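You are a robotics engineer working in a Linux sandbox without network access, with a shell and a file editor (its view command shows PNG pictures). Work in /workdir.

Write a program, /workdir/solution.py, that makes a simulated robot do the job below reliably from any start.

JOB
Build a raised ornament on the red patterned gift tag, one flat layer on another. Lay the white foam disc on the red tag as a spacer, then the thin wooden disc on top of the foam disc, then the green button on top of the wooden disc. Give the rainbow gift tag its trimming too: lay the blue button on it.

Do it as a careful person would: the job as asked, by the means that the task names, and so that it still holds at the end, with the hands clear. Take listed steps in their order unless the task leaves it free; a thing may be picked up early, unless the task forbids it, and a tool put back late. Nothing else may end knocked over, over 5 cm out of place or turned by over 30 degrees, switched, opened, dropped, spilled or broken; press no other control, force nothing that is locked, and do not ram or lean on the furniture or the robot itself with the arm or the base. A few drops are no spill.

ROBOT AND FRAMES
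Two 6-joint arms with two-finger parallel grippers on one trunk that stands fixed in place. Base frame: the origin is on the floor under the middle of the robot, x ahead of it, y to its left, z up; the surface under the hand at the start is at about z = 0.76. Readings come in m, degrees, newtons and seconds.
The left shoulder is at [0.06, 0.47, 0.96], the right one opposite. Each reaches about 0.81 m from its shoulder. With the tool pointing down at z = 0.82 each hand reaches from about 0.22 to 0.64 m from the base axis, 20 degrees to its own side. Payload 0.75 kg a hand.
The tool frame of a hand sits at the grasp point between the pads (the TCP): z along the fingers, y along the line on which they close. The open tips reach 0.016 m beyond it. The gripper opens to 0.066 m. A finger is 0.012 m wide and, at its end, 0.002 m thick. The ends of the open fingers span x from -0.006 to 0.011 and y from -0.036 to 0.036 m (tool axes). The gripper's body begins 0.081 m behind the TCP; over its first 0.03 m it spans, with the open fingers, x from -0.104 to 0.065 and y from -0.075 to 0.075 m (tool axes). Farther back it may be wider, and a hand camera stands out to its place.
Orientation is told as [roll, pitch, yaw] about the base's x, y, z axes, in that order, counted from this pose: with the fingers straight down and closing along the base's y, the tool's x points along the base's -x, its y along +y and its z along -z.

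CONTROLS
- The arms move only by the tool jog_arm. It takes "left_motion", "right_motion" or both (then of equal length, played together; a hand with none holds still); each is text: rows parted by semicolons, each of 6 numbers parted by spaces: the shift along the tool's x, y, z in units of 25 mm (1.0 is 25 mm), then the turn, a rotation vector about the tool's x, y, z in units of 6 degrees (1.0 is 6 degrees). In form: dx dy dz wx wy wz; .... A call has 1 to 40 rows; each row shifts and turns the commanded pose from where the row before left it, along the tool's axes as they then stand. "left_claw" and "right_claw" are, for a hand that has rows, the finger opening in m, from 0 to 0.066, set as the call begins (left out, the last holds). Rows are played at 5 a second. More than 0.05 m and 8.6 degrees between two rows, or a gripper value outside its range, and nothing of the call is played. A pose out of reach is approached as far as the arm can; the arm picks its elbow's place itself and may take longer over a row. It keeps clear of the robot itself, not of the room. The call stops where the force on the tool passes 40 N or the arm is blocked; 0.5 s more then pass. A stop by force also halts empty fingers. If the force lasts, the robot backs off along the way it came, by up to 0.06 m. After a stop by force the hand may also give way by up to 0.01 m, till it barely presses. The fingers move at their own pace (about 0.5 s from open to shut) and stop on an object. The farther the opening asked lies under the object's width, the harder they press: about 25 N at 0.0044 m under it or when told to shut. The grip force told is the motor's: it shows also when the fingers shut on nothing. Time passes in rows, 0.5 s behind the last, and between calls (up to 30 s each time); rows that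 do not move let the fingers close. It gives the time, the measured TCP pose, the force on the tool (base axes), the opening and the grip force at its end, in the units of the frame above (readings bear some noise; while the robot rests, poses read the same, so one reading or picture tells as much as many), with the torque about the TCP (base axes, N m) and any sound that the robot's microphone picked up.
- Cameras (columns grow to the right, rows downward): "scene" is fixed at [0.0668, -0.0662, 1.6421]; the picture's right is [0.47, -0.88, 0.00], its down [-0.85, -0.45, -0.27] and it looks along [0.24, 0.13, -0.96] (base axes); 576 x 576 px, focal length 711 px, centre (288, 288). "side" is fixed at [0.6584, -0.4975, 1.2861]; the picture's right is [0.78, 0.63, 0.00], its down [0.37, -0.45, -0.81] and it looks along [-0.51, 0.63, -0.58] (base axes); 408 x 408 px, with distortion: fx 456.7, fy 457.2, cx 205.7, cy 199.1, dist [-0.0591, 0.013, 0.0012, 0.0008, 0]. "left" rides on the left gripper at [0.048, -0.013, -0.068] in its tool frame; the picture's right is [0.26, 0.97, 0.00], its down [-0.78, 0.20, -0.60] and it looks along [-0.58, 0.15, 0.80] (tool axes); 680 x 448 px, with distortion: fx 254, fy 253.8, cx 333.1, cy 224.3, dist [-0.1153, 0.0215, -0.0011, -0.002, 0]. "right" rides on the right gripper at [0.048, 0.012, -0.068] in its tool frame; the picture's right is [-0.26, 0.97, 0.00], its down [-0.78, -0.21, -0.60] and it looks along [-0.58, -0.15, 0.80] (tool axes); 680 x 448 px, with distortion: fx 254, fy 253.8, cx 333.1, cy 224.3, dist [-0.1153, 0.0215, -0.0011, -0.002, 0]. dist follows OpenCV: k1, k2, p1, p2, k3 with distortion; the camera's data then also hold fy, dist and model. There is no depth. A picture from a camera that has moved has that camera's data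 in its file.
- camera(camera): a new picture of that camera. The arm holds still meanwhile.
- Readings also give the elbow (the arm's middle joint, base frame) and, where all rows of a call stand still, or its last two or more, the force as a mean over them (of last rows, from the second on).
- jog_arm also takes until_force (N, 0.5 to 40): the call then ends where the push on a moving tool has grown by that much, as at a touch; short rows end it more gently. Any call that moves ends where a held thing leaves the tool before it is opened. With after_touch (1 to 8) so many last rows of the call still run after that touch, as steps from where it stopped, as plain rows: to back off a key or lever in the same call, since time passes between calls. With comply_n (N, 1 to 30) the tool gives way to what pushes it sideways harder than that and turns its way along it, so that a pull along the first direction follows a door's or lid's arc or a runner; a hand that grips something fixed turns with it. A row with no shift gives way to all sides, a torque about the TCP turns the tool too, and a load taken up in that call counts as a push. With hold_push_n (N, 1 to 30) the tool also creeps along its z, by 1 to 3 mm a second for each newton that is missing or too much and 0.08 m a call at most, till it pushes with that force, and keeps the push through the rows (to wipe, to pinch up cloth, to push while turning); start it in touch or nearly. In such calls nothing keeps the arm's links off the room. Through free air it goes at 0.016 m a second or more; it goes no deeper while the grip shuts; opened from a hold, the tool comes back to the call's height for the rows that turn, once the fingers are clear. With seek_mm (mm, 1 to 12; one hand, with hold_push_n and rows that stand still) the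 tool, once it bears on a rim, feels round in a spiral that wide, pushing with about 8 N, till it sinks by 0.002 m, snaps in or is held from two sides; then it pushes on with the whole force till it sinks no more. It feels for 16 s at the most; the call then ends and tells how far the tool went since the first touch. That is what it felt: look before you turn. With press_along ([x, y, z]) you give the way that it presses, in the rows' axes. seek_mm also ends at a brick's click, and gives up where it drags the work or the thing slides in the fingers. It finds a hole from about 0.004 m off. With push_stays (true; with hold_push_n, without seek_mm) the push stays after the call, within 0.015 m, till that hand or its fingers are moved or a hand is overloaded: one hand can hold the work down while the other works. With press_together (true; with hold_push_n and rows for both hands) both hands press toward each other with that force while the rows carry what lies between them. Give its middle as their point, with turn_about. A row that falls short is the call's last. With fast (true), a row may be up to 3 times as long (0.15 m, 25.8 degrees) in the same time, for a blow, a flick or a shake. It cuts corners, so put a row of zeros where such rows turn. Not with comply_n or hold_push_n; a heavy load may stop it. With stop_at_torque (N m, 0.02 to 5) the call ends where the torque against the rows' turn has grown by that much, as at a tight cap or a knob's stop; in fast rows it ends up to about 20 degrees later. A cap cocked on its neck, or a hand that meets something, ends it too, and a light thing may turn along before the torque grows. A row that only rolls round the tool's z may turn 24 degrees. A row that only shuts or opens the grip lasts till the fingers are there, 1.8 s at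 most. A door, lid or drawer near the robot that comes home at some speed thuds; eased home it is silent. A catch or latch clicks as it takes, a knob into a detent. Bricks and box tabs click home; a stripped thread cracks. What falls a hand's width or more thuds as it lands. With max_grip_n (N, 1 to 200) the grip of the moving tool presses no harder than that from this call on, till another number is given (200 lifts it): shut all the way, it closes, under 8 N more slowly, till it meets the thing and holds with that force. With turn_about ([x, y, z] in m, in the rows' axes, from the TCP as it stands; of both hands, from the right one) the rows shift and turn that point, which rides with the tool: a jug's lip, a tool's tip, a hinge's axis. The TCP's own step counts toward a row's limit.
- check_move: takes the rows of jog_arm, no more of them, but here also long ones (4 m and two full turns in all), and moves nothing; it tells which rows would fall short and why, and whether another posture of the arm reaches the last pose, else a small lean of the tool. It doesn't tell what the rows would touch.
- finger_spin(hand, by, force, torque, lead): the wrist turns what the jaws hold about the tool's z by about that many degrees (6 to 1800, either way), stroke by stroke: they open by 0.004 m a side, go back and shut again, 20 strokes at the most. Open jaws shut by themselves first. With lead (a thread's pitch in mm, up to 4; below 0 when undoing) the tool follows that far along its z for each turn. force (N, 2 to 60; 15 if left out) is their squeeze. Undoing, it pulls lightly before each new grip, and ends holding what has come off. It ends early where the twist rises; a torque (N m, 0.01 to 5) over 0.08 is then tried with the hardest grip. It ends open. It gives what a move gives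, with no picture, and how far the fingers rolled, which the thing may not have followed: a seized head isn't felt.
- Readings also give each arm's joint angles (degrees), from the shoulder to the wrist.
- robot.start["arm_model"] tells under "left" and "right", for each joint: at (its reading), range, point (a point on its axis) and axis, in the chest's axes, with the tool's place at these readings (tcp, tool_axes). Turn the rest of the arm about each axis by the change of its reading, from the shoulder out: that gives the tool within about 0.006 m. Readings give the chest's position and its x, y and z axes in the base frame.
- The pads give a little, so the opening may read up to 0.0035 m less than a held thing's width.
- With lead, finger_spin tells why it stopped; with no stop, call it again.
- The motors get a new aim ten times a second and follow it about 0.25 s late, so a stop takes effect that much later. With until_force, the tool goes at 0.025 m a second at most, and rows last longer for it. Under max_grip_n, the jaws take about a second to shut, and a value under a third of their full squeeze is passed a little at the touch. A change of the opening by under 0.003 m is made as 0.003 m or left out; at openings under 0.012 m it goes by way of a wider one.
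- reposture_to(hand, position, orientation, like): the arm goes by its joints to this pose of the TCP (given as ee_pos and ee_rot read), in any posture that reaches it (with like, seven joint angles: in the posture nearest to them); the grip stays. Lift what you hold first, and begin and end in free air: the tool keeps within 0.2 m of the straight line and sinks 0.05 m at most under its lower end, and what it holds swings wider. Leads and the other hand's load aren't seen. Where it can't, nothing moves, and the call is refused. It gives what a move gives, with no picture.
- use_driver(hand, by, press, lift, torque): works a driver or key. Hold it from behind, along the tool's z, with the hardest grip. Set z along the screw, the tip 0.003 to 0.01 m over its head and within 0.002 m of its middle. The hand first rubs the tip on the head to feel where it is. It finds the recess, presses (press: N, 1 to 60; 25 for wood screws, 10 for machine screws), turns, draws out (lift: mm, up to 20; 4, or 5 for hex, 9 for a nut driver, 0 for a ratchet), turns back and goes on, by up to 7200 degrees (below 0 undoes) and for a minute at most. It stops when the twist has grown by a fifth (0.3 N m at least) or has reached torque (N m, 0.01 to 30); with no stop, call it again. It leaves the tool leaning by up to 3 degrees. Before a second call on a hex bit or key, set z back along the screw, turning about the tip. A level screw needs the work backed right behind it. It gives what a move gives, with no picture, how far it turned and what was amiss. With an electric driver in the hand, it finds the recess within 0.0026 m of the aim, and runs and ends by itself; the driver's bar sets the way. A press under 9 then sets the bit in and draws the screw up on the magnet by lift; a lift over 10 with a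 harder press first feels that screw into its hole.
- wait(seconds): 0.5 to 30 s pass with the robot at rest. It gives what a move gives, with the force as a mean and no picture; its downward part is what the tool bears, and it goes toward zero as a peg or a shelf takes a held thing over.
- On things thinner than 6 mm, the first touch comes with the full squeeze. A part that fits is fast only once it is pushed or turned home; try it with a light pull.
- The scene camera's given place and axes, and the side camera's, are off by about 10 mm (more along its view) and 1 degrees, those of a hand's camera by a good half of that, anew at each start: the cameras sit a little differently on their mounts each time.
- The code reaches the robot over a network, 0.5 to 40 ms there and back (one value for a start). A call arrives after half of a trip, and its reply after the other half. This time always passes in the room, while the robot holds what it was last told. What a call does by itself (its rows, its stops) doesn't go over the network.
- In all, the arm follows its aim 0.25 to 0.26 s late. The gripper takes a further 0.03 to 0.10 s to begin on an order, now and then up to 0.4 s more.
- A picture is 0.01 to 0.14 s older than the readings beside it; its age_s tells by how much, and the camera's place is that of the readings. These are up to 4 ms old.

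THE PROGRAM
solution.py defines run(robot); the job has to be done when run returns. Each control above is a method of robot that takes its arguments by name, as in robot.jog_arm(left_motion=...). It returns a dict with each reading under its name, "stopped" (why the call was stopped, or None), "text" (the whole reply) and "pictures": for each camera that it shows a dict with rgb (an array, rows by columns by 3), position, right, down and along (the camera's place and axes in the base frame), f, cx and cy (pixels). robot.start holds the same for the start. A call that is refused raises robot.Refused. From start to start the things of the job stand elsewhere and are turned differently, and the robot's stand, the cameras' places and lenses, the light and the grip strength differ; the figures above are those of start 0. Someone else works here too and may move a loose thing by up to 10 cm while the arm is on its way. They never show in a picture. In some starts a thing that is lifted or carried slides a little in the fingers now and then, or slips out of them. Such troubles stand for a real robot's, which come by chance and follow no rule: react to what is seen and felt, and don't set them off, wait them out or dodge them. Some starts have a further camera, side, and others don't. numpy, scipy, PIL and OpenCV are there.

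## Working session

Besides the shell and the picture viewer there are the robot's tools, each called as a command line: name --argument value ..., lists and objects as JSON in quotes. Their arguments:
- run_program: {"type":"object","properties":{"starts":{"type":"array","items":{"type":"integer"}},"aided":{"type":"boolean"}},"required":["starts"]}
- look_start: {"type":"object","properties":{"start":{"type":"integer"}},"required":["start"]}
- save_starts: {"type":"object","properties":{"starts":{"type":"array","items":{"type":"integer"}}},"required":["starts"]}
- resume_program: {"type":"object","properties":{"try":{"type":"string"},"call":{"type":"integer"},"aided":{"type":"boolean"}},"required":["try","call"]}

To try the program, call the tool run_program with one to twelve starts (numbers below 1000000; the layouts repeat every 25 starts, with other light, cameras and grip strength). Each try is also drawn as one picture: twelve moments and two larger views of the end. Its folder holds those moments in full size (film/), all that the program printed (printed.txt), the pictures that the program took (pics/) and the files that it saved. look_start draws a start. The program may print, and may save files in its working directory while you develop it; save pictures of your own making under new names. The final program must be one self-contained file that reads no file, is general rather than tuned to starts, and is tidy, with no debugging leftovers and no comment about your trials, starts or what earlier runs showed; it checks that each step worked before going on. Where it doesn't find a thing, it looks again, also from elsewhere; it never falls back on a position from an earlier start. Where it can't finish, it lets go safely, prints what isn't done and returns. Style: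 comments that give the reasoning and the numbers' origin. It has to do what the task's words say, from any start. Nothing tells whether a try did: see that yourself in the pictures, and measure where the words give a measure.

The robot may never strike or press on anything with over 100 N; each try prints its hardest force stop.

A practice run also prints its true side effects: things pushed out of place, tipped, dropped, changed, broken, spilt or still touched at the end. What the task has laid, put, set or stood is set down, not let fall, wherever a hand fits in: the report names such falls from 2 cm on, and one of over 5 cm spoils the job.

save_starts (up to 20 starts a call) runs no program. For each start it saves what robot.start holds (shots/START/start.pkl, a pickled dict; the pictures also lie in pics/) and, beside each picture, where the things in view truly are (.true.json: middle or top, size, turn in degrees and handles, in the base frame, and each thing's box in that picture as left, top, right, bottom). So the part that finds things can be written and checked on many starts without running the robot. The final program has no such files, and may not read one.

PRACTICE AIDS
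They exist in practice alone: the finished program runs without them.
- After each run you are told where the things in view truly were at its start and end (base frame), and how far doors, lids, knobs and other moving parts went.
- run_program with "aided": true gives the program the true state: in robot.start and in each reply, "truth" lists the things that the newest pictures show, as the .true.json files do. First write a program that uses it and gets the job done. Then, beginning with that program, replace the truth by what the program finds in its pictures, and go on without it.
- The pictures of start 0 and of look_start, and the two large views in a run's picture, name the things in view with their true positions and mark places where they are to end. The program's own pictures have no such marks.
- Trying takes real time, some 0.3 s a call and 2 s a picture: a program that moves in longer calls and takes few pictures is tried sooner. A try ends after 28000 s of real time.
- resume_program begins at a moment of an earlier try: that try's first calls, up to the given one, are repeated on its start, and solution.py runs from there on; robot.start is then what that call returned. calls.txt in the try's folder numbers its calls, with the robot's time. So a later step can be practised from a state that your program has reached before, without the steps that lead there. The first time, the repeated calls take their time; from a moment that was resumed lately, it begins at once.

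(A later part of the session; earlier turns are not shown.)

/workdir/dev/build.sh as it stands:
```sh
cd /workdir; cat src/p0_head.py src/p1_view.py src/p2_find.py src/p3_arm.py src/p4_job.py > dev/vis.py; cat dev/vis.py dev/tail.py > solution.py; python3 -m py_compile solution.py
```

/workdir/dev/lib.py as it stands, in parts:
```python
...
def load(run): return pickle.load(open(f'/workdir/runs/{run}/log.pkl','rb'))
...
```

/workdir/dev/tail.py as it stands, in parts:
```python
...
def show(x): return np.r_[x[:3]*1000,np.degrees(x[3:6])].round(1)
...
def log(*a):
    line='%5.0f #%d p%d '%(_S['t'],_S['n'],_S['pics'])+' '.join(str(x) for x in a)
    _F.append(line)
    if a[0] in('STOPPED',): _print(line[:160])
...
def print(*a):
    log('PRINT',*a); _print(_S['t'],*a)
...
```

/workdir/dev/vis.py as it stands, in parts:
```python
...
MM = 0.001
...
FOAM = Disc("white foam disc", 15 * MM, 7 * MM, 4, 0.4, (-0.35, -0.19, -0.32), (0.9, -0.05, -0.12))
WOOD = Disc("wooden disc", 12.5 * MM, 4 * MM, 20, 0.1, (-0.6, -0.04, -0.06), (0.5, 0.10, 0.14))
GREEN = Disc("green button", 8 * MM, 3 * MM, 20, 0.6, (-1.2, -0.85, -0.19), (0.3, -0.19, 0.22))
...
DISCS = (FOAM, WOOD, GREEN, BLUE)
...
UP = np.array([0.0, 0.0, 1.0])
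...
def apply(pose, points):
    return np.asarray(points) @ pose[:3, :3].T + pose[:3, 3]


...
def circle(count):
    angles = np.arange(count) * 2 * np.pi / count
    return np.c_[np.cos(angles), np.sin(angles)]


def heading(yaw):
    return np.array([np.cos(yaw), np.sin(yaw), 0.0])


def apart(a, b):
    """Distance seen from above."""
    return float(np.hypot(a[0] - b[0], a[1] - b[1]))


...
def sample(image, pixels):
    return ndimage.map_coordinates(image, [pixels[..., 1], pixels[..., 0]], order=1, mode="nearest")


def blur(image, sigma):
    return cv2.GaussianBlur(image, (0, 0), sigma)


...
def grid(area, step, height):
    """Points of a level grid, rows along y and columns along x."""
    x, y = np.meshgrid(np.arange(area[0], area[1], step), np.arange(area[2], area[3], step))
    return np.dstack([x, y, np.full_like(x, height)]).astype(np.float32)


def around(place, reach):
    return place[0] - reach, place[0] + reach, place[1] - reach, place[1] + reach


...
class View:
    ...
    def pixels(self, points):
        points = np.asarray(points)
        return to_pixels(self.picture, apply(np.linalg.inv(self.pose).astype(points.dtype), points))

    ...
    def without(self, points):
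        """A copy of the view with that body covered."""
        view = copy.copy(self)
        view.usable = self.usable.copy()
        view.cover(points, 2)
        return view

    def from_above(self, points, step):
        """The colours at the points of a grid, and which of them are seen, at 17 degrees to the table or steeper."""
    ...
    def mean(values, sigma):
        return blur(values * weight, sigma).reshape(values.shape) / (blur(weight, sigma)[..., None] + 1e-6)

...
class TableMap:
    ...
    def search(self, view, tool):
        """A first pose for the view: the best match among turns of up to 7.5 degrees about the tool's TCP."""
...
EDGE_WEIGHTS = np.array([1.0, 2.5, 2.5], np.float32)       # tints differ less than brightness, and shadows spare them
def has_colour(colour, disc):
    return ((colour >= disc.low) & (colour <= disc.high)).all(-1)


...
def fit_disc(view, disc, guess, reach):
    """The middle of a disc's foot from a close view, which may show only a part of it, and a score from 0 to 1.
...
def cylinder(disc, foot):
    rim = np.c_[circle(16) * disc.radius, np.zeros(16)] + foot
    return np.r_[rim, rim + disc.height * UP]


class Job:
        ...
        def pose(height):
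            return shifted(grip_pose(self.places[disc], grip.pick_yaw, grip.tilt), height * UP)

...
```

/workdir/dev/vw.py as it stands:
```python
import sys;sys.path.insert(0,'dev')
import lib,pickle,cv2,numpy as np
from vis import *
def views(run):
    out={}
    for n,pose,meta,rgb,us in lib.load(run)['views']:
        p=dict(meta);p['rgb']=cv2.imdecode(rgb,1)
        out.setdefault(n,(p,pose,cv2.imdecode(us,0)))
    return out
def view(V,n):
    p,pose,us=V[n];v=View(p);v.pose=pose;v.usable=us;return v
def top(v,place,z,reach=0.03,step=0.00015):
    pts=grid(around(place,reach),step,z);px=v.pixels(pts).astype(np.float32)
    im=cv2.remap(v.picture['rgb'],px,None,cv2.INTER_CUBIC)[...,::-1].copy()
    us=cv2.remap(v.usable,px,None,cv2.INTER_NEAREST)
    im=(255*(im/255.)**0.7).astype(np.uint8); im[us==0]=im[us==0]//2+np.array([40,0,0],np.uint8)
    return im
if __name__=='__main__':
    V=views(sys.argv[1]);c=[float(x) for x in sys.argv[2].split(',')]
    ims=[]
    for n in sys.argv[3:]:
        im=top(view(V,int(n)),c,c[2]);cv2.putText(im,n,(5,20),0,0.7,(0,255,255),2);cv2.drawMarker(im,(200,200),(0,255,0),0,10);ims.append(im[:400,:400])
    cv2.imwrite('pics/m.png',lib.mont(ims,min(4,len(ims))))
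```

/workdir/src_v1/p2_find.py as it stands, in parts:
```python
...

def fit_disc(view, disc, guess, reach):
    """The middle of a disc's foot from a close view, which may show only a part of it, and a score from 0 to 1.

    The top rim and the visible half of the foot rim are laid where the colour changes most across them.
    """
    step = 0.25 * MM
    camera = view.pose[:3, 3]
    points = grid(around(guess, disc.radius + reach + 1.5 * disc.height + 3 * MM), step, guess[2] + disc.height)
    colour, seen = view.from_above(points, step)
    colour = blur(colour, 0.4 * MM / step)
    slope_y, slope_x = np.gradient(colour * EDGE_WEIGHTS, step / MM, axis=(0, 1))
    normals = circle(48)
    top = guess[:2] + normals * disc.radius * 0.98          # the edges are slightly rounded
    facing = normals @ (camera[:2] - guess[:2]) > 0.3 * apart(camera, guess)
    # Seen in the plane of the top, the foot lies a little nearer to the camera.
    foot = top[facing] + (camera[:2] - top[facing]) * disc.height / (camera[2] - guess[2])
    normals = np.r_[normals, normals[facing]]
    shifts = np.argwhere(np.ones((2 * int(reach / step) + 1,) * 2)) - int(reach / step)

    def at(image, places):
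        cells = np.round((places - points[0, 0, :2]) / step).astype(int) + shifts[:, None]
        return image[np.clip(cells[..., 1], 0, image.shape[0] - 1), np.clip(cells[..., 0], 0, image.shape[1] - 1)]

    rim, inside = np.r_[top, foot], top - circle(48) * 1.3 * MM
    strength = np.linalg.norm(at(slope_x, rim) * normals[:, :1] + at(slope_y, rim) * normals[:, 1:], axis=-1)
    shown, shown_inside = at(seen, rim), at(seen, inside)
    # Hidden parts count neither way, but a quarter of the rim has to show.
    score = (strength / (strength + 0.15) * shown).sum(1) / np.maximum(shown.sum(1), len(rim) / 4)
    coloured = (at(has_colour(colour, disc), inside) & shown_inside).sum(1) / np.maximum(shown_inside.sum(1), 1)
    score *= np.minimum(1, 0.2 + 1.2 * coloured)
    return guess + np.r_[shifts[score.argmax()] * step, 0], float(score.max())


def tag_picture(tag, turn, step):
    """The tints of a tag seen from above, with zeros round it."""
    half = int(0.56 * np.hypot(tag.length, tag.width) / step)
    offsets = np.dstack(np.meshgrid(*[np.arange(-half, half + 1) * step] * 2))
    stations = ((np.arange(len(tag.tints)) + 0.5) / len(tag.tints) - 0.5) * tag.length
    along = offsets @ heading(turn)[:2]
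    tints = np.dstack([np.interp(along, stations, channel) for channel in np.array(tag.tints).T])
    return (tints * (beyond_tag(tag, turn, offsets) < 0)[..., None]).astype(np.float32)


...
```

```bash
cd /workdir; f(){ grep -v -e TOUCH -e 'locate r' -e 'still' $1 | cut -c1-130 | sed -n "$2"; }; f runs/012_start7/log.txt '7,8p;12,24p;29,100p'; grep -h -A9 'p2[0-9] locate red' runs/012_start7/log.txt | tail -12
```

```text
   21 #11 p4 cal left 1.0 [0.77 0.78 0.79] [ 0.1  2.2 -6.2 -0.3  0.1 -0.3] [-0.9  3.5  1.5  0.2  1.  -1.3] [  5.4 -11.2 -12.1  -0.
   39 #19 p7 cal right 0.96 [0.77 0.78 0.79 0.77 0.78 0.75] [ 6.2  3.2 -1.4  0.2  0.  -0.4] [ 0.   2.8  1.2  1.1 -0.7 -3.3] [  7.1
   39 #20 p8 locate white foam disc [ 0.335 -0.044  0.76 ] 0.71
   39 #20 p8 plan white foam disc right 0.0 [ 0.     57.1623 44.8204] red gift tag
   60 #23 p9 look right 0.72 [-2.6  4.3  1.   1.4 -0.4 -3.1]
   60 #23 p9 close white foam disc 0.79
   60 #23 p9 measure white foam disc [ 0.335  -0.0445  0.76  ] [0.  0.5 0. ] 0.68
   64 #26 p10 look right 0.71 [-2.9  4.3 -0.1  1.5 -1.  -3. ]
   64 #26 p10 measure white foam disc [ 0.3343 -0.0455  0.76  ] [-0.7 -1.   0. ] 0.65
   68 #32 p10 felt True -1.12 [ 0.5  0.8 -1.1  0.2 -0.6  0. ]
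   73 #34 p10 grip 0.0205 [ 0.2 -0.6 -0.2 -0.4 -0.5  0.1] [ 4.   0.  15.9]
   79 #38 p11    TRUE foam (0.367, -0.167, 0.78) 0 144.0
   79 #38 p11 look right 0.74 [-0.3  4.   0.8  1.3 -0.7 -3.3]
   90 #47 p12 lowered True [-0.1 -0.3  1.2 -0.  -0.   0.2]
   95 #51 p13    TRUE foam (0.362, -0.169, 0.764) 0 144.0
  109 #57 p15 look right 0.83 [-1.   4.3  1.4  1.3 -0.4 -3.1]
  109 #57 p15 close wooden disc 0.81
  109 #57 p15 measure wooden disc [ 0.406  -0.0735  0.76  ] [ 0.  -0.5  0. ] 0.61
  113 #60 p16 look right 0.81 [-1.4  4.2  1.1  1.4 -0.4 -3.1]
  113 #60 p16 measure wooden disc [ 0.406  -0.0737  0.76  ] [ 0.  -0.3  0. ] 0.59
  118 #66 p16 felt True 0.62 [-1.3 -0.2  0.6 -0.2  0.2 -0. ]
  119 #67 p16 grip 0.0238 [-1.5  0.8  0.3 -0.1  0.2 -0. ] [ 4.  -0.  16.3]
  125 #71 p17    TRUE wood (0.362, -0.169, 0.785) 0 111.0
  125 #71 p17 look right 0.76 [-0.5  4.2  0.9  1.3 -0.6 -3.3]
  125 #71 p17 measure wooden disc [ 0.3628 -0.1704  0.7834] [0.2 0.3 0. ] 0.79
  125 #71 p17 held [ 3.7  0.  16.3]
  125 #71 p17 measure white foam disc [ 0.3607 -0.1709  0.7604] [-1.  -0.8  0. ] 0.86
  130 #75 p17 lowered False [-1.3  0.4  0.3 -0.1  0.1 -0.2]
  130 #76 p18    TRUE wood (0.359, -0.17, 0.77) 0 111.0
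  130 #76 p18 look right 0.72 [-0.5  3.6  0.5  1.4 -0.7 -3.4]
  130 #76 p18 measure wooden disc [ 0.3594 -0.171   0.7673] [0. 0. 0.] 0.73
  130 #76 p18 held [ 3.7  0.  16.3]
  130 #76 p18 off [-1.3 -0.1 -0.1]
  143 #86 p18 lowered False [-1.1 -0.7  0.  -0.3 -0.   0. ]
  143 #87 p19 look right 0.71 [-0.5  4.   0.2  1.5 -0.8 -3.4]
  143 #87 p19 measure wooden disc [ 0.3597 -0.1714  0.7671] [0. 0. 0.] 0.73
  143 #87 p19 held [ 3.7  0.  16.3]
  143 #87 p19 off [-1.1 -0.5 -0.3]
  146 #90 p20    TRUE wood (0.359, -0.17, 0.769) 0 111.0
  146 #90 p20 look right 0.79 [-0.7  3.7  0.9  1.2 -0.6 -3.2]
  146 #90 p20 measure wooden disc [ 0.3597 -0.1711  0.7674] [0.  0.3 0. ] 0.73
  146 #90 p20 measure white foam disc [ 0.362  -0.1702  0.7604] [1.2 0.8 0. ] 0.9
  146 #90 p20 LAID wooden disc [-2.3 -1.   7. ]
  152 #93 p21 plan green button right 0.1 [ 0.     27.5119 44.9341] wooden disc
  159 #96 p22 look right 0.69 [ 0.4  2.9  1.3  1.1 -0.7 -3.2]
  159 #96 p22 close green button 1.0
  159 #96 p22 measure green button [ 0.4475 -0.199   0.76  ] [0.5 0.  0. ] 0.87
  163 #99 p23 look right 0.75 [ 0.5  3.2  0.6  1.  -0.7 -3.2]
  163 #99 p23 measure green button [ 0.4475 -0.199   0.76  ] [0. 0. 0.] 0.86
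  166 #103 p23 felt True 0.44 [-1.4 -0.4  0.4  0.   0.3  0.2]
  168 #104 p23 grip 0.0145 [-0.3 -1.4  0.1 -0.1  0.1 -0.2] [ 3.4  0.  16.1]
  175 #109 p24    TRUE green (0.358, -0.171, 0.786) 0 59.0
  175 #109 p24 look right 0.75 [-0.4  3.9  0.8  1.3 -0.5 -3.3]
  175 #109 p24 measure green button [ 0.3588 -0.1717  0.7844] [0.2 0.3 0. ] 0.85
  175 #109 p24 held [ 3.1  0.  16.1]
  175 #109 p24 measure wooden disc [ 0.3582 -0.1719  0.7674] [-1.5 -0.8  0. ] 0.8
  186 #117 p24 lowered False [-0.8 -1.3  0.5 -0.3  0.1 -0. ]
  186 #118 p25    TRUE green (0.357, -0.172, 0.773) 0 59.0
  186 #118 p25 look right 0.73 [-0.5  4.2  0.8  1.3 -0.7 -3.4]
  186 #118 p25 measure green button [ 0.3573 -0.1727  0.772 ] [0.  0.3 0. ] 0.8
  186 #118 p25 held [ 2.9  0.2 16.1]
  186 #118 p25 off [-0.8 -0.8  0.6]
  189 #121 p26    TRUE foam (0.361, -0.169, 0.764) 0 144.0
  189 #121 p26    TRUE wood (0.358, -0.172, 0.769) 0 111.0
  189 #121 p26    TRUE green (0.355, -0.174, 0.773) 0 59.0
  189 #121 p26 look right 0.78 [-0.6  3.9  1.2  1.2 -0.6 -3.3]
  189 #121 p26 measure green button [ 0.3553 -0.1749  0.7714] [-2.  -2.3  0. ] 0.85
  189 #121 p26 measure wooden disc [ 0.3577 -0.1729  0.7674] [-0.5 -1.   0. ] 0.75
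  189 #121 p26 LAID green button [-2.3 -2.   4. ]
  195 #124 p27 plan wooden disc right 0.1 [ 0.     44.9578 37.3053] white foam disc
  203 #127 p28 look right 0.8 [-0.6  3.8  1.1  1.2 -0.6 -3.2]
  203 #127 p28 close wooden disc 0.0
  203 #127 p28 measure wooden disc [ 0.3577 -0.1729  0.7674] [0. 0. 0.] 0.76
  210 #132 p29 look right 0.76 [-0.6  3.8  0.7  1.4 -0.6 -3.3]
  210 #132 p29 measure wooden disc [ 0.3577 -0.1731  0.7674] [ 0.  -0.3  0. ] 0.76
  212 #135 p29 felt False 0.54 [-0.4  0.8  0.5  0.2 -0.1 -0.1]
  214 #136 p29 grip 0.024 [-1.8 -0.1 -0.7  0.1  0.4 -0.1] [ 3.  -0.  15.3]
  219 #140 p30    TRUE foam (0.365, -0.169, 0.776) 1 135.0
  219 #140 p30    TRUE wood (0.361, -0.172, 0.783) 8 101.0
  219 #140 p30    TRUE green (0.359, -0.174, 0.787) 8 47.0
  219 #140 p30 look right 0.75 [-0.4  4.1  0.5  1.2 -0.6 -3.3]
  219 #140 p30 measure wooden disc [ 0.3627 -0.1704  0.7798] [0.5 1.8 0. ] 0.77
  219 #140 p30 held [ 1.6  1.1 15.3]
  219 #140 p30 measure white foam disc [ 0.362  -0.1752  0.7604] [ 0. -5.  0.] 0.14
  219 #141 p31    TRUE foam (0.365, -0.169, 0.777) 1 135.0
  219 #141 p31    TRUE wood (0.361, -0.171, 0.784) 8 101.0
  219 #141 p31 locate white foam disc [0.363 0.021 0.76 ] 0.24
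  163 #99 p23 look right 0.75 [ 0.5  3.2  0.6  1.  -0.7 -3.2]
--
  195 #124 p27 locate red gift tag [ 0.364 -0.168  0.76 ] 130.0 0.61
  195 #124 p27 locate rainbow gift tag [0.366 0.046 0.76 ] 45.0 0.93
  195 #124 p27 still blue button [ 0.422 -0.041  0.76 ] 0.99
  195 #124 p27 still green button [ 0.3543 -0.1759  0.7714] 0.98
  195 #124 p27 plan wooden disc right 0.1 [ 0.     44.9578 37.3053] white foam disc
  203 #127 p28 look right 0.8 [-0.6  3.8  1.1  1.2 -0.6 -3.2]
  203 #127 p28 close wooden disc 0.0
  203 #127 p28 measure wooden disc [ 0.3577 -0.1729  0.7674] [0. 0. 0.] 0.76
  210 #132 p29 look right 0.76 [-0.6  3.8  0.7  1.4 -0.6 -3.3]
  210 #132 p29 measure wooden disc [ 0.3577 -0.1731  0.7674] [ 0.  -0.3  0. ] 0.76
```

```bash
cd /workdir; for s in 0 1 2 5 7 14 20 22; do echo "$s felt: $(grep felt runs/012_start$s/log.txt | awk '{printf "%s ",$6}')  lowered: $(grep lowered runs/012_start$s/log.txt | sed 's/\[/ /' | awk '{printf "%s:%s ",substr($5,1,1),$8}')"; done; grep -v -e TOUCH -e 'locate r' runs/012_start5/log.txt | cut -c1-130 | sed -n '44,75p'
```

```text
0 felt: 0.44 0.19 0.44 0.05   lowered: T:-1. F:-0.1 F:0.2 F:0.3 F:-0. T:-0.7 
1 felt: 0.99 1.28 1.33 1.37   lowered: T:-0.6 F:0.4 F:-0.2 T:-1.2 
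2 felt: 0.79 1.32 1.62 1.06   lowered: T:-0.4 F:0.8 F:-1.5 T:-1.2 
5 felt: 1.2 2.2 0.47   lowered: T:-0.5 F:0.6 F:0.8 
7 felt: -1.12 0.62 0.44 0.54   lowered: T:1.2 F:0.3 F:0. F:0.5 F:-0. 
14 felt: 0.35 0.31 0.11 0.22   lowered: T:-1.7 F:-0.3 F:0.6 F:0.5 F:0.9 T:-0.9 
20 felt: 0.26 0.29 0.68 0.81 0.56 0.19   lowered: T:-0.7 F:-0.2 F:0.1 F:0.9 F:0.4 T:-0.5 
22 felt: 0.33 0.48 1.05 0.25 0.26   lowered: T:-1.6 F:-0.6 F:0.1 F:0.4 F:1.1 T:-1.1 
  128 #70 p18 measure wooden disc [ 0.3509 -0.0996  0.7829] [0. 0. 0.] 0.64
  128 #70 p18 held [ 8.9  0.  17.2]
  128 #70 p18 measure white foam disc [ 0.3542 -0.0978  0.7604] [-2.  -0.8  0. ] 0.69
  138 #78 p18 lowered False [-1.5 -0.6  0.6  0.1  0.   0.1]
  138 #79 p19    TRUE wood (0.354, -0.101, 0.77) 1 151.0
  138 #79 p19 look right 0.52 [ 1.7 -4.2 -2.9 -2.   0.2  0.9]
  138 #79 p19 measure wooden disc [ 0.3535 -0.0986  0.7678] [0.2 0.3 0. ] 0.76
  138 #79 p19 held [ 8.6 -0.  17.3]
  138 #79 p19 off [-0.7 -0.9  0.4]
  142 #82 p20    TRUE wood (0.353, -0.101, 0.769) 0 151.0
  142 #82 p20 look right 0.53 [ 1.2 -4.1 -2.7 -1.8  0.1  0.8]
  142 #82 p20 measure wooden disc [ 0.3515 -0.0989  0.7674] [-2.  -0.3  0. ] 0.68
  142 #82 p20 measure white foam disc [ 0.3559 -0.097   0.7604] [1.7 0.8 0. ] 0.8
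  149 #85 p21 still blue button [0.423 0.204 0.76 ] 0.98
  149 #85 p21 still green button [ 0.34  -0.209  0.76 ] 0.82
  149 #85 p21 still wooden disc [ 0.3535 -0.0999  0.7674] 0.92
  149 #85 p21 plan wooden disc right 0.0 [ 0.     51.8439 51.562 ] white foam disc
  157 #88 p22 look right 0.6 [ 2.3 -4.  -1.  -1.7  0.5  0.8]
  157 #88 p22 close wooden disc 0.9
  157 #88 p22 measure wooden disc [ 0.3525 -0.0996  0.7674] [-1.  -1.8  0. ] 0.72
  159 #90 p23 look right 0.57 [ 2.2 -4.4 -0.8 -1.8  0.4  0.7]
  159 #90 p23 measure wooden disc [ 0.3522 -0.0996  0.7674] [-0.2  0.   0. ] 0.7
  162 #94 p23 felt False 0.47 [-1.3 -0.9  0.5 -0.   0.2  0.1]
  164 #95 p23 grip 0.0238 [-2.6 -0.1 -0.6  0.1  0.4  0. ] [ 2.7 -0.  15.4]
  170 #100 p24    TRUE foam (0.36, -0.096, 0.777) 1 -121.0
  170 #100 p24    TRUE wood (0.357, -0.1, 0.782) 0 151.0
  170 #100 p24 look right 0.6 [ 2.3 -4.  -0.7 -1.8  0.4  0.7]
  170 #100 p24 measure wooden disc [ 0.3567 -0.0983  0.7806] [ 0.  -0.3  0. ] 0.72
  170 #100 p24 held [ 2.9 -0.2 15.4]
  170 #100 p24 measure white foam disc [ 0.3582 -0.092   0.7604] [2.2 5.  0. ] 0.15
  170 #101 p25 still white foam disc None 0.0
  170 #101 p25 still white foam disc None 0.0
```

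```bash
cd /workdir; cat > dev/h1.py <<'E'
import sys;sys.path.insert(0,'dev')
from vw import *
import vis
np.set_printoptions(precision=1,suppress=True,linewidth=200)
D={d.name:d for d in DISCS}
BASE={WOOD:FOAM,GREEN:WOOD}
def fit2(view,disc,guess,reach,rtop=0.98,rfoot=0.98,wnear=1.0,hf=0):
    step = 0.25 * MM
    camera = view.pose[:3, 3]
    points = grid(around(guess, disc.radius + reach + 1.5 * disc.height + 3 * MM), step, guess[2] + disc.height)
    colour, seen = view.from_above(points, step)
    colour = blur(colour, 0.4 * MM / step)
    slope_y, slope_x = np.gradient(colour * EDGE_WEIGHTS, step / MM, axis=(0, 1))
    normals = circle(48)
    top = guess[:2] + normals * disc.radius * rtop
    facing = normals @ (camera[:2] - guess[:2]) > 0.15 * apart(camera, guess)
    f0=guess[:2] + normals[facing] * disc.radius * rfoot
    foot = f0 + (camera[:2] - f0) * (disc.height-hf) / (camera[2] - guess[2])
    w=np.r_[np.where(facing,wnear,1),np.ones(facing.sum())]
    normals = np.r_[normals, normals[facing]]
    shifts = np.argwhere(np.ones((2 * int(reach / step) + 1,) * 2)) - int(reach / step)
    def at(image, places):
        cells = np.round((places - points[0, 0, :2]) / step).astype(int) + shifts[:, None]
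        return image[np.clip(cells[..., 1], 0, image.shape[0] - 1), np.clip(cells[..., 0], 0, image.shape[1] - 1)]
    rim, inside = np.r_[top, foot], top - circle(48) * 1.3 * MM
    strength = np.linalg.norm(at(slope_x, rim) * normals[:, :1] + at(slope_y, rim) * normals[:, 1:], axis=-1)
    shown, shown_inside = at(seen, rim)*w, at(seen, inside)
    score = (strength / (strength + 0.15) * shown).sum(1) / np.maximum(shown.sum(1), w.sum() / 4)
    coloured = (at(has_colour(colour, disc), inside) & shown_inside).sum(1) / np.maximum(shown_inside.sum(1), 1)
    score *= np.minimum(1, 0.2 + 1.2 * coloured)
    return guess + np.r_[shifts[score.argmax()] * step, 0], float(score.max())
# radial profiles on unobstructed views: apparent radius of far top rim, sides, near foot
if __name__=='__main__':
  for run in sorted(lib.glob.glob('runs/012_*')):
    run=run[5:];V=views(run);L=lib.load(run)['looks']
    for i,l in enumerate(L):
        if l['disc'] is None and i and L[i-1]['disc']:
            d=D[L[i-1]['disc']]
            v=view(V,l['n']);g=l['places'][d.name];p,_=fit2(v,d,g,5*MM,wnear=0)
            cam=v.pose[:3,3];h=(p-cam)[:2];ang=np.arctan2(h[1],h[0]);tan=np.hypot(*h)/(cam[2]-p[2])
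            rs=np.arange(d.radius-4*MM,d.radius+4*MM,0.05*MM);out=[]
            for a0,z in ((0,d.height),(90,d.height/2),(270,d.height/2),(180,0)):
                prof=0
                for a in np.radians(a0+np.arange(-15,16,5)):
                    P=p+rs[:,None]*heading(ang+a)+z*UP;px=v.pixels(P)
                    c=np.stack([sample(v.colour[...,k],px) for k in range(3)],-1)*EDGE_WEIGHTS
                    prof=prof+np.linalg.norm(ndimage.gaussian_filter1d(c,5,axis=0,order=1),axis=1)
                out.append(rs[prof.argmax()]/MM)
            print(run,d.name[:6],'tan %.2f'%tan,'along %.2f across %.2f'%((out[0]+out[3])/2,(out[1]+out[2])/2),'old-new %.2f'%((fit_disc(v,d,g,5*MM)[0]-p)@heading(ang)/MM))
E
python3 dev/h1.py | sort -k2,2 -s
```

```text
012_start0 blue b tan 0.40 along 7.85 across 8.10 old-new -0.35
012_start1 blue b tan 0.44 along 7.55 across 8.07 old-new -0.19
012_start14 blue b tan 0.43 along 7.70 across 7.87 old-new -0.23
012_start2 blue b tan 0.30 along 7.65 across 7.77 old-new 0.00
012_start20 blue b tan 0.40 along 7.70 across 8.40 old-new -0.17
012_start22 blue b tan 0.42 along 7.70 across 8.17 old-new 0.00
012_start0 green  tan 0.48 along 9.50 across 7.85 old-new -0.16
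012_start1 green  tan 0.40 along 7.35 across 7.70 old-new 0.00
012_start14 green  tan 0.41 along 7.55 across 7.72 old-new -0.19
012_start2 green  tan 0.51 along 7.32 across 7.60 old-new 0.00
012_start20 green  tan 0.36 along 7.50 across 7.82 old-new -0.20
012_start22 green  tan 0.50 along 9.65 across 9.67 old-new -0.35
012_start7 green  tan 0.46 along 9.25 across 7.95 old-new -0.34
012_start0 white  tan 0.52 along 14.22 across 15.45 old-new -0.35
012_start1 white  tan 0.41 along 14.62 across 15.75 old-new -0.55
012_start14 white  tan 0.42 along 14.42 across 15.60 old-new -0.52
012_start2 white  tan 0.50 along 14.45 across 15.57 old-new -0.54
012_start20 white  tan 0.51 along 14.22 across 15.57 old-new -0.56
012_start22 white  tan 0.42 along 14.45 across 15.57 old-new -0.35
012_start5 white  tan 0.51 along 14.42 across 15.80 old-new -0.71
012_start7 white  tan 0.46 along 14.40 across 15.50 old-new -0.34
012_start0 wooden tan 0.55 along 14.17 across 14.55 old-new -0.55
012_start1 wooden tan 0.57 along 14.25 across 15.02 old-new -0.18
012_start14 wooden tan 0.62 along 14.10 across 14.82 old-new -1.60
012_start2 wooden tan 0.45 along 14.27 across 14.60 old-new -1.63
012_start20 wooden tan 0.60 along 14.12 across 14.62 old-new 0.00
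012_start20 wooden tan 0.36 along 14.30 across 14.85 old-new 0.00
012_start22 wooden tan 0.69 along 14.02 across 14.42 old-new 0.19
012_start22 wooden tan 0.38 along 14.10 across 14.65 old-new -0.35
012_start5 wooden tan 0.89 along 14.40 across 14.75 old-new -0.89
012_start5 wooden tan 0.52 along 15.25 across 15.60 old-new -1.06
012_start7 wooden tan 0.45 along 14.42 across 14.77 old-new 0.00
012_start7 wooden tan 0.50 along 15.22 across 15.55 old-new -1.19
```

```bash
cd /workdir; cat > dev/h2.py <<'E'
import sys;sys.path.insert(0,'dev')
from h1 import *
R={}
for run in sorted(lib.glob.glob('runs/012_*')):
    run=run[5:];V=views(run);L=lib.load(run)['looks']
    for i,l in enumerate(L):
        if l['disc'] and D[l['disc']] in BASE and L[i-1]['disc'] is None:
            d=D[l['disc']];b=BASE[d]
            if l['places'][d.name][2]>0.765: continue
            prev=[L[k] for k in range(1,i) if L[k]['disc'] is None and L[k-1]['disc']==b.name]
            if not prev: continue
            prev=prev[-1]
            v=view(V,l['n']);tool=v.pose@np.linalg.inv(l['mount']);foot=apply(tool,l['held'])
            vv=v.without(cylinder(d,foot));g=l['places'][b.name]
            h=(g-v.pose[:3,3])[:2];ang=np.arctan2(h[1],h[0])
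            pv=view(V,prev['n'])
            out=[]
            for name,kw in (('old',dict(wnear=1)),('w.3',dict(wnear=0.3)),('sil',dict(wnear=0))):
                if b is WOOD: pv2=pv
                ref=fit2(pv,b,g,4*MM,**kw)[0]
                p,sc=fit2(vv,b,g,5*MM,**kw);e=(p-ref)/MM
                out.append('%s %5.1f %5.1f (%.2f)'%(name,e@heading(ang),e@heading(ang+np.pi/2),sc));R.setdefault((b.name,name),[]).append([e@heading(ang),e@heading(ang+np.pi/2)])
            print(run.ljust(12),b.name[:5],prev['side'][0],l['side'][0],' | '.join(out))
for k,v in R.items(): print(k,np.mean(v,0),np.std(v,0))
E
python3 dev/h2.py; python3 - <<'E'
import pickle,numpy as np
np.set_printoptions(precision=1,suppress=True,linewidth=200)
for s in (0,1,2,5,7,14,20,22):
    L=pickle.load(open(f'/workdir/runs/012_start{s}/log.pkl','rb'))['log']
    for i,(k,kw,r) in enumerate(L):
        for h in('left','right'):
            if kw.get('max_grip_n')==200 and h+'_claw' in kw and kw[h+'_claw']<0.037:
                j=i-1
                while L[j][0]=='camera': j-=1
                P=[np.array(L[m][2][h+'_ee_pos'])*1000 for m in (j,i,i+1)];yaw=np.radians(r[h+'_ee_rot'][2])
                Rz=np.array([[np.cos(yaw),np.sin(yaw),0],[-np.sin(yaw),np.cos(yaw),0],[0,0,1]])
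                print(s,h[0],kw[h+'_claw'].__round__(3),'open',Rz@(P[1]-P[0]),'rise',Rz@(P[2]-P[1]),'Fz',L[j][2][h+'_wrist_force'][2],r[h+'_wrist_force'][2])
E
```

```text
012_start0   white l l old  -1.9   0.3 (0.83) | w.3  -0.2   0.1 (0.83) | sil   0.1   0.2 (0.91)
012_start0   woode l r old  -0.7  -0.4 (0.73) | w.3  -0.2  -0.2 (0.76) | sil  -0.2   0.2 (0.79)
012_start1   white r l old  -1.1   0.7 (0.81) | w.3  -0.7   0.7 (0.84) | sil  -0.2   0.2 (0.88)
012_start1   woode l r old  -2.2   0.8 (0.71) | w.3   0.0   0.0 (0.73) | sil   0.1   0.2 (0.76)
012_start14  white r r old  -1.8  -0.2 (0.83) | w.3  -1.4  -0.3 (0.84) | sil   0.2   0.2 (0.90)
012_start14  woode r r old  -2.0  -0.4 (0.79) | w.3  -2.0  -0.1 (0.79) | sil  -3.3   0.4 (0.80)
012_start2   white r l old  -0.9   0.9 (0.81) | w.3  -0.5   0.5 (0.84) | sil  -0.3   0.4 (0.90)
012_start2   woode l r old  -1.2  -1.6 (0.71) | w.3  -0.2  -0.2 (0.74) | sil  -0.7   0.3 (0.78)
012_start20  white l l old  -2.6  -0.4 (0.81) | w.3   0.8  -0.2 (0.78) | sil   0.4  -0.3 (0.91)
012_start20  woode r r old  -1.1  -1.0 (0.75) | w.3  -1.7  -0.5 (0.77) | sil  -1.7  -0.5 (0.79)
012_start22  white r l old  -3.5   0.6 (0.82) | w.3  -0.7   0.1 (0.80) | sil  -0.0  -0.4 (0.90)
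012_start22  woode r r old  -0.4   0.3 (0.72) | w.3  -0.5   0.1 (0.75) | sil  -0.2   0.2 (0.78)
012_start5   white r r old  -2.0   0.8 (0.69) | w.3   0.1   0.5 (0.74) | sil  -0.4   0.7 (0.83)
012_start7   white r r old  -1.2  -0.2 (0.86) | w.3   0.0   0.0 (0.85) | sil   0.3   0.1 (0.91)
012_start7   woode r r old  -2.1   0.8 (0.80) | w.3  -2.5  -0.4 (0.82) | sil  -2.1  -0.3 (0.85)
('white foam disc', 'old') [-1.9  0.3] [0.8 0.5]
('white foam disc', 'w.3') [-0.3  0.2] [0.6 0.3]
('white foam disc', 'sil') [0.  0.1] [0.3 0.3]
('wooden disc', 'old') [-1.4 -0.2] [0.7 0.8]
('wooden disc', 'w.3') [-1.  -0.2] [0.9 0.2]
('wooden disc', 'sil') [-1.2  0.1] [1.2 0.3]
0 l 0.035 open [-0.3 -1.2 -1.4] rise [-1.8  0.8 25.1] Fz 5.2 4.5
0 r 0.026 open [ 0.7  0.5 -0.3] rise [-2.7 -0.7 29.6] Fz 6.1 5.2
0 l 0.026 open [0.1 0.  0.2] rise [-1.   0.3 30.5] Fz -5.6 -5.8
1 l 0.035 open [-0.3  0.2 -2.4] rise [-1.3  0.3 24.5] Fz 4.5 3.3
1 r 0.026 open [-0.  -0.1 -0.3] rise [-3.2 -0.3 26. ] Fz 5.9 -0.5
1 l 0.026 open [-0.8  0.6  0. ] rise [-2.8  0.8 31.4] Fz -6.5 -6.1
2 l 0.035 open [-0.1  0.2 -0.2] rise [-1.2  0.1 27.1] Fz 5.5 0.4
2 r 0.026 open [ 0.3  0.8 -0.9] rise [-2.9 -1.  26.5] Fz 4.3 3.3
2 l 0.026 open [-0.2 -0.6  0.1] rise [ 0.4  1.3 31.6] Fz -6.2 0.7
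5 r 0.035 open [-1.2 -0.4 -0.6] rise [-2.8  0.7 28. ] Fz 6.5 -0.5
5 r 0.035 open [-0.   1.1 -0.1] rise [-1.2 -1.1 27.7] Fz 4.7 1.7
7 r 0.035 open [ 0.7  0.4 -0.7] rise [ 0.2 -0.5 29.7] Fz 5.3 5.4
7 r 0.026 open [ 0.3  0.8 -0.8] rise [-3.  -0.4 30. ] Fz 4.5 5.3
7 r 0.035 open [ 0.4  0.4 -1.5] rise [-4.7 -2.4 30.2] Fz 7.7 6.1
14 r 0.035 open [ 0.1 -0.1 -0.4] rise [-1.1 -1.1 27.8] Fz 6.0 0.4
14 r 0.026 open [-0.1  0.  -0.6] rise [-1.9 -2.3 26.8] Fz 5.4 0.2
14 l 0.026 open [ 0.8 -0.1 -0.3] rise [-0.2  0.7 28.4] Fz -3.3 -3.3
20 l 0.035 open [ 0.8 -1.4 -0.3] rise [-0.4  0.5 25.7] Fz 4.1 4.3
20 r 0.035 open [-0.3  0.4 -0.3] rise [-2.5 -0.8 26.8] Fz 6.4 6.5
20 r 0.026 open [-0.3  0.2 -0.7] rise [-1.1 -0.7 27.1] Fz 5.1 6.0
20 l 0.026 open [ 0.6 -0.3 -0.4] rise [-1.4  1.1 29.7] Fz -2.4 -3.6
22 l 0.035 open [ 0.5 -0.5 -0.2] rise [-1.5  0.1 25.1] Fz 4.2 4.0
22 r 0.035 open [-1.   0.3 -1.2] rise [-1.8 -1.3 26.1] Fz 5.5 2.2
22 r 0.026 open [-0.6  0.2 -0.8] rise [-2.2 -1.3 27.3] Fz 5.4 4.3
22 l 0.026 open [-0.1  0.4  0.1] rise [-0.1 -0.  30.3] Fz -5.6 -4.5
```

```bash
cd /workdir; cat > dev/h3.py <<'E'
import sys;sys.path.insert(0,'dev')
from h1 import *
rows=[]
for run in sorted(lib.glob.glob('runs/'+sys.argv[1]+'_*')):
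    L=lib.load(run[5:])['log']
    for h in('left','right'):
        sh=np.array([0.06,0.47 if h=='left' else -0.47]);i=0
        J=[(kw,r) for k,kw,r in L if k=='jog_arm' and h+'_motion' in kw]
        one=[';' not in kw[h+'_motion'] and h+'_claw' not in kw for kw,r in J]
        for i in range(1,len(J)-1):
            if one[i] and not one[i-1]:
                j=i
                while j+1<len(J) and one[j+1]: j+=1
                P=np.array([J[m][1][h+'_ee_pos'] for m in range(i-1,j+1)])*1000
                rad=P[0,:2]/1000-sh;dist=np.linalg.norm(rad);rad/=dist;tan=np.array([-rad[1],rad[0]])*(1 if h=='left' else -1)
                d=P[-1]-P[0];rows.append([h=='left',dist*1000,d[:2]@rad,d[:2]@tan,d[2],j-i+1,(P[1]-P[0])[:2]@rad,(P[1]-P[0])[:2]@tan])
rows=np.array(rows)
for side in(0,1):
  for lo,hi in((-30,-8),(-8,0)):
    r=rows[(rows[:,0]==side)&(rows[:,4]>lo)&(rows[:,4]<=hi)];print(side,len(r),'mean',r[:,1:].mean(0),'sd',r[:,1:].std(0))
E
python3 dev/h3.py 012
python3 - <<'E'
import sys;sys.path.insert(0,'/workdir/dev')
import os;os.chdir('/workdir')
from h1 import *
np.set_printoptions(precision=2,suppress=True,linewidth=200)
for run in sorted(lib.glob.glob('runs/012_*')):
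    run=run[5:];V=views(run);L=lib.load(run)['looks']
    for i,l in enumerate(L):
        if l['disc']==WOOD.name and L[i-1]['disc'] is None and L[i-1]['places'][WOOD.name][2]<0.765:
            for ll in (L[i-1],l):
                v=view(V,ll['n']);p=ll['places'][WOOD.name] if ll is not l else apply(v.pose@np.linalg.inv(l['mount']),l['held'])
                h=(p-v.pose[:3,3])[:2];ang=np.arctan2(h[1],h[0])
                P=np.array([p+WOOD.radius*heading(ang+a)+2*MM*UP for a in np.radians(np.arange(150,211,10))]);px=v.pixels(P)
                print(run if ll is not l else '  held',np.array([np.median(sample(v.colour[...,k],px)) for k in range(3)]),end=' ')
            p=l['places'][FOAM.name];P=np.array([p+FOAM.radius*heading(ang+a)+4*MM*UP for a in np.radians(np.arange(150,211,10))]);px=v.pixels(P)
            print('foam wall',np.array([np.median(sample(v.colour[...,k],px)) for k in range(3)]))
E
```

```text
0 14 mean [499.5  -0.7  -0.6 -10.1   4.2  -0.4  -0.5] sd [45.2  0.6  0.3  1.6  0.7  0.3  0.3]
0 32 mean [514.1  -0.6  -0.5  -6.3   4.1  -0.4  -0.3] sd [61.6  0.5  0.4  0.9  1.4  0.5  0.3]
1 12 mean [552.5  -0.6  -0.6 -10.4   4.9  -0.5  -0.4] sd [42.4  0.6  0.3  1.8  1.   0.5  0.3]
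1 16 mean [530.5  -0.5  -0.7  -6.6   5.1  -0.4  -0.4] sd [94.8  0.8  0.3  1.2  2.   0.4  0.3]
012_start0 [-0.66  0.07  0.13]   held [-0.43 -0.01 -0.11] foam wall [-0.51  0.04 -0.25]
012_start1 [-0.59  0.03  0.06]   held [-0.41  0.   -0.08] foam wall [-0.46 -0.06 -0.22]
012_start14 [-0.56  0.06  0.08]   held [-0.28 -0.09 -0.19] foam wall [-0.4  -0.04 -0.21]
012_start2 [-0.43  0.03  0.03]   held [-0.45  0.04 -0.06] foam wall [-0.42 -0.05 -0.22]
012_start20 [-0.78  0.07  0.1 ]   held [-0.67 -0.05 -0.13] foam wall [-0.49 -0.05 -0.23]
012_start22 [-0.65  0.04  0.08]   held [-0.66  0.09  0.03] foam wall [-0.21 -0.1  -0.22]
012_start5 [-0.85  0.09  0.15]   held [-0.77  0.12  0.15] foam wall [-0.79 -0.04 -0.2 ]
012_start7 [-0.78  0.09  0.14]   held [-0.44  0.   -0.07] foam wall [-0.7   0.19 -0.28]
```

```bash
cd /workdir; python3 - <<'E'
p='src/p2_find.py'; s=open(p).read()
a=s.index('def fit_disc'); b=s.index('def tag_picture')
s=s[:a]+'''def fit_disc(view, disc, guess, reach):
    """The middle of a disc's foot from a close view, which may show only a part of it, and a score from 0 to 1.

    Its outline, the far half of the top rim and the near half of the foot rim, is laid where the colour changes most.
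    """
    step = 0.25 * MM
    camera = view.pose[:3, 3]
    points = grid(around(guess, disc.radius + reach + 1.5 * disc.height + 3 * MM), step, guess[2] + disc.height)
    colour, seen = view.from_above(points, step)
    colour = blur(colour, 0.4 * MM / step)
    slope_y, slope_x = np.gradient(colour * EDGE_WEIGHTS, step / MM, axis=(0, 1))
    normals = circle(48)
    top = guess[:2] + normals * disc.radius * 0.98          # the edges are slightly rounded
    near = normals @ (camera[:2] - guess[:2]) > 0
    # Seen in the plane of the top, the foot lies a little nearer to the camera.
    outline = top + near[:, None] * (camera[:2] - top) * disc.height / (camera[2] - guess[2])
    shifts = np.argwhere(np.ones((2 * int(reach / step) + 1,) * 2)) - int(reach / step)

    def at(image, places):
        cells = np.round((places - points[0, 0, :2]) / step).astype(int) + shifts[:, None]
        return image[np.clip(cells[..., 1], 0, image.shape[0] - 1), np.clip(cells[..., 0], 0, image.shape[1] - 1)]

    strength = np.linalg.norm(at(slope_x, outline) * normals[:, :1] + at(slope_y, outline) * normals[:, 1:], axis=-1)
    # The rim of a disc below is told apart by green/blue, the one tint that shade and the red tag's glow leave alone.
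    tint = at(colour[..., 2], outline - normals * MM)
    strength *= (tint > disc.low[2] - 0.08) & (tint < disc.high[2] + 0.15)
    # Hidden parts count neither way, but a quarter of the outline has to show.
    shown = at(seen, outline)
    score = (strength / (strength + 0.15) * shown).sum(1) / np.maximum(shown.sum(1), len(outline) / 4)
    inside = top - normals * 1.3 * MM
    coloured = (at(has_colour(colour, disc) & seen, inside)).sum(1) / np.maximum(at(seen, inside).sum(1), 1)
    score *= np.minimum(1, 0.2 + 1.2 * coloured)
    return guess + np.r_[shifts[score.argmax()] * step, 0], float(score.max())


'''+s[b:]
open(p,'w').write(s)
E
sh dev/build.sh; cat > dev/h4.py <<'E'
import sys;sys.path.insert(0,'dev')
from h1 import *
import re
R={}
for run in sorted(lib.glob.glob('runs/012_*')):
    run=run[5:];V=views(run);L=lib.load(run)['looks'];txt=open(f'runs/{run}/log.txt').read().split('\n')
    def true(name,n):
        r=None
        for t in txt:
            m=re.search(r' p(\d+) +TRUE '+name+r' \((.*?)\)',t)
            if m and int(m[1])<=n: r=np.array(eval(m[2]))
        return r
    short={FOAM:'foam',WOOD:'wood',GREEN:'green'}
    for i,l in enumerate(L):
        if l['disc'] and D[l['disc']] in BASE and L[i-1]['disc'] is None:
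            d=D[l['disc']];b=BASE[d]
            if l['places'][d.name][2]>0.765: continue
            prev=[L[k] for k in range(1,i) if L[k]['disc'] is None and L[k-1]['disc']==b.name][-1]
            nxt=[L[k] for k in range(i,len(L)) if L[k]['disc'] is None][0]
            v=view(V,l['n']);tool=v.pose@np.linalg.inv(l['mount']);foot=apply(tool,l['held'])
            vv=v.without(cylinder(d,foot));g=l['places'][b.name]
            h=(g-v.pose[:3,3])[:2];ang=np.arctan2(h[1],h[0])
            ref,s0=fit_disc(view(V,prev['n']),b,g,4*MM);p,sc=fit_disc(vv,b,g,5*MM);e=(p-ref)/MM
            nv=view(V,nxt['n']);pd,s1=fit_disc(nv,d,nxt['places'][d.name],5*MM);pb,s2=fit_disc(nv.without(cylinder(d,pd)),b,g,5*MM)
            hd,s3=fit_disc(v,d,foot,5*MM)
            print(run.ljust(12),b.name[:5],'carry-ref %5.1f %5.1f (%.2f %.2f)'%(e@heading(ang),e@heading(ang+np.pi/2),s0,sc),'after',((pd-pb)/MM)[:2],'true',(true(short[d],nxt['n'])-true(short[b],nxt['n']))[:2]/MM,'%.2f %.2f'%(s1,s2),'held',((hd-foot)/MM)[:2],'%.2f'%s3)
    out=[]
    for i,l in enumerate(L[:-1]):
        if l['disc'] is None and L[i+1]['disc']:
            d=D[L[i+1]['disc']];p,s=fit_disc(view(V,l['n']),d,l['places'][d.name],3*MM);p0,s0=fit2(view(V,l['n']),d,l['places'][d.name],3*MM);out.append('%s %s %.2f'%(d.name[:4],((p-p0)/MM)[:2],s))
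    print('     pick',*out)
E
python3 dev/h4.py
```

```text
012_start0   white carry-ref   0.1   0.2 (0.89 0.89) after [-1.3  0.8] true [-2.  2.] 0.77 0.90 held [ 0.2 -0.5] 0.86
012_start0   woode carry-ref  -0.2   0.2 (0.78 0.79) after [-0.2  0.1] true [0. 1.] 0.86 0.77 held [0.2 0.5] 0.88
     pick whit [ 0.  -0.3] 0.63 wood [0. 0.] 0.53 gree [0.2 0. ] 0.86 blue [ 0.2 -0.3] 0.88
012_start1   white carry-ref  -0.4   0.3 (0.87 0.87) after [-1.6 -0.2] true [-2.  1.] 0.74 0.88 held [ 0.5 -0.3] 0.73
012_start1   woode carry-ref   0.0   0.0 (0.75 0.76) after [-3.1 -1.1] true [-3. -1.] 0.83 0.74 held [0.2 0.3] 0.88
     pick whit [0.2 0.3] 0.64 wood [ 1.3 -1. ] 0.46 gree [0. 0.] 0.85 blue [ 0.2 -0.3] 0.86
012_start14  white carry-ref   0.0   0.4 (0.88 0.89) after [-1.2 -1.7] true [-2. -2.] 0.72 0.87 held [1.  1.2] 0.82
012_start14  woode carry-ref  -0.4   0.0 (0.72 0.75) after [-2.2 -2.4] true [-2. -2.] 0.84 0.71 held [0. 1.] 0.88
     pick whit [0.5 0.3] 0.66 wood [0.  0.5] 0.47 gree [0.2 0.3] 0.85 blue [0.2 0. ] 0.87
012_start2   white carry-ref  -0.3   0.4 (0.88 0.89) after [-0.   2.2] true [-1.  2.] 0.70 0.89 held [ 0.  -0.3] 0.63
012_start2   woode carry-ref  -0.7   0.3 (0.70 0.78) after [-1.8 -1.2] true [-1. -1.] 0.82 0.77 held [0.5 0.8] 0.86
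     pick whit [0.3 0.3] 0.60 wood [ 0.8 -0.8] 0.44 gree [0.2 0.3] 0.84 blue [0.2 0. ] 0.87
012_start20  white carry-ref   0.4  -0.3 (0.88 0.90) after [-2.6  3.8] true [-3.  4.] 0.76 0.88 held [ 1. -1.] 0.70
012_start20  woode carry-ref   0.2  -0.2 (0.72 0.76) after [-0.3 -2. ] true [-1. -2.] 0.85 0.73 held [0.2 0. ] 0.88
     pick whit [0. 0.] 0.60 wood [0.2 0. ] 0.47 wood [0.3 0.3] 0.81 gree [0.3 0.3] 0.87 blue [ 0.  -0.3] 0.87
012_start22  white carry-ref  -0.0  -0.4 (0.89 0.89) after [-3.3  3.5] true [-3.  3.] 0.77 0.81 held [ 0.5 -0.5] 0.85
012_start22  woode carry-ref  -0.4   0.3 (0.78 0.78) after [-0.6 -1.7] true [-1. -2.] 0.83 0.80 held [1.5 1.8] 0.87
     pick whit [0.5 0.3] 0.66 wood [0.2 0. ] 0.45 wood [0.2 0.3] 0.83 gree [0.2 0. ] 0.85 blue [ 0.2 -0.3] 0.88
012_start5   white carry-ref  -0.4   0.7 (0.86 0.82) after [-4.  -2.1] true [-4. -2.] 0.68 0.82 held [0. 0.] 0.64
     pick whit [0.7 0.5] 0.63 wood [0.  0.3] 0.46 wood [0. 0.] 0.70
012_start7   white carry-ref   0.3   0.1 (0.90 0.89) after [-2.3 -1. ] true [-3. -1.] 0.73 0.90 held [0.7 0.3] 0.87
012_start7   woode carry-ref   0.0   0.0 (0.73 0.80) after [-2.3 -1.8] true [-3. -2.] 0.86 0.75 held [0.2 0.3] 0.89
     pick whit [0. 0.] 0.61 wood [0. 0.] 0.55 gree [0.2 0. ] 0.87 wood [0.  0.3] 0.76
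```

```bash
cd /workdir; python3 - <<'E'
p='src/p2_find.py'; s=open(p).read()
s=s.replace('''    shifts = np.argwhere(np.ones((2 * int(reach / step) + 1,) * 2)) - int(reach / step)
''','''    inside = top - normals * 1.3 * MM
    if disc is WOOD:                                        # on the table, little but its shaded side stands out
        outline, normals = np.r_[outline, top[near]], np.r_[normals, normals[near]]
    shifts = np.argwhere(np.ones((2 * int(reach / step) + 1,) * 2)) - int(reach / step)
''')
s=s.replace('''    inside = top - normals * 1.3 * MM
    coloured = (at(has_colour(colour, disc) & seen, inside)).sum(1)''','''    coloured = at(has_colour(colour, disc) & seen, inside).sum(1)''')
open(p,'w').write(s)
E
sh dev/build.sh; python3 dev/h4.py | cut -c1-135
```

```text
012_start0   white carry-ref   0.1   0.2 (0.89 0.89) after [-1.5  1.3] true [-2.  2.] 0.74 0.90 held [ 0.2 -0.3] 0.79
012_start0   woode carry-ref  -0.7  -0.4 (0.74 0.73) after [-0.2  0.1] true [0. 1.] 0.86 0.73 held [0.2 0.5] 0.88
     pick whit [ 0.  -0.3] 0.63 wood [0. 0.] 0.56 gree [0.2 0. ] 0.86 blue [ 0.2 -0.3] 0.88
012_start1   white carry-ref  -0.4   0.3 (0.87 0.87) after [-1.4  0.1] true [-2.  1.] 0.70 0.87 held [0.2 0. ] 0.68
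012_start1   woode carry-ref  -0.5  -0.3 (0.70 0.70) after [-2.6 -0.9] true [-3. -1.] 0.83 0.69 held [0.2 0.3] 0.88
     pick whit [0.2 0.3] 0.64 wood [0. 0.] 0.49 gree [0. 0.] 0.85 blue [ 0.2 -0.3] 0.86
012_start14  white carry-ref   0.0   0.4 (0.88 0.89) after [-1.4 -2.2] true [-2. -2.] 0.70 0.87 held [0.5 1.2] 0.73
012_start14  woode carry-ref  -0.7   0.0 (0.70 0.73) after [-1.7 -1.7] true [-2. -2.] 0.84 0.69 held [0. 1.] 0.88
     pick whit [0.5 0.3] 0.66 wood [-0.2  0. ] 0.52 gree [0.2 0.3] 0.85 blue [0.2 0. ] 0.87
012_start2   white carry-ref  -0.3   0.4 (0.88 0.89) after [-1.   1.9] true [-1.  2.] 0.68 0.88 held [-0.2  0. ] 0.56
012_start2   woode carry-ref  -0.5  -0.6 (0.68 0.71) after [-1.6 -1. ] true [-1. -1.] 0.82 0.72 held [0.5 0.8] 0.86
     pick whit [0.3 0.3] 0.60 wood [0. 0.] 0.46 gree [0.2 0.3] 0.84 blue [0.2 0. ] 0.87
012_start20  white carry-ref   0.4  -0.3 (0.88 0.90) after [-2.6  3.8] true [-3.  4.] 0.76 0.88 held [ 1.5 -0.5] 0.64
012_start20  woode carry-ref   0.0   0.0 (0.71 0.72) after [-0.3 -1.7] true [-1. -2.] 0.85 0.71 held [0.2 0. ] 0.88
     pick whit [0. 0.] 0.60 wood [0. 0.] 0.51 wood [0. 0.] 0.79 gree [0.3 0.3] 0.87 blue [ 0.  -0.3] 0.87
012_start22  white carry-ref  -0.0  -0.4 (0.89 0.89) after [-3.1  3.5] true [-3.  3.] 0.76 0.80 held [ 0.5 -0.3] 0.78
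012_start22  woode carry-ref  -0.4   0.3 (0.75 0.72) after [-0.3 -1.4] true [-1. -2.] 0.83 0.74 held [1.5 1.8] 0.87
     pick whit [0.5 0.3] 0.66 wood [0. 0.] 0.52 wood [0. 0.] 0.81 gree [0.2 0. ] 0.85 blue [ 0.2 -0.3] 0.88
012_start5   white carry-ref  -0.4   0.7 (0.86 0.82) after [-4.2 -2.4] true [-4. -2.] 0.68 0.82 held [0. 0.] 0.65
     pick whit [0.7 0.5] 0.63 wood [-0.3  0. ] 0.51 wood [0. 0.] 0.70
012_start7   white carry-ref   0.3   0.1 (0.90 0.89) after [-2.3 -1. ] true [-3. -1.] 0.73 0.90 held [0.2 0.3] 0.79
012_start7   woode carry-ref  -1.2   0.4 (0.73 0.78) after [-2.1 -1.8] true [-3. -2.] 0.86 0.75 held [0.2 0.3] 0.89
     pick whit [0. 0.] 0.61 wood [0. 0.] 0.58 gree [0.2 0. ] 0.87 wood [0. 0.] 0.76
```

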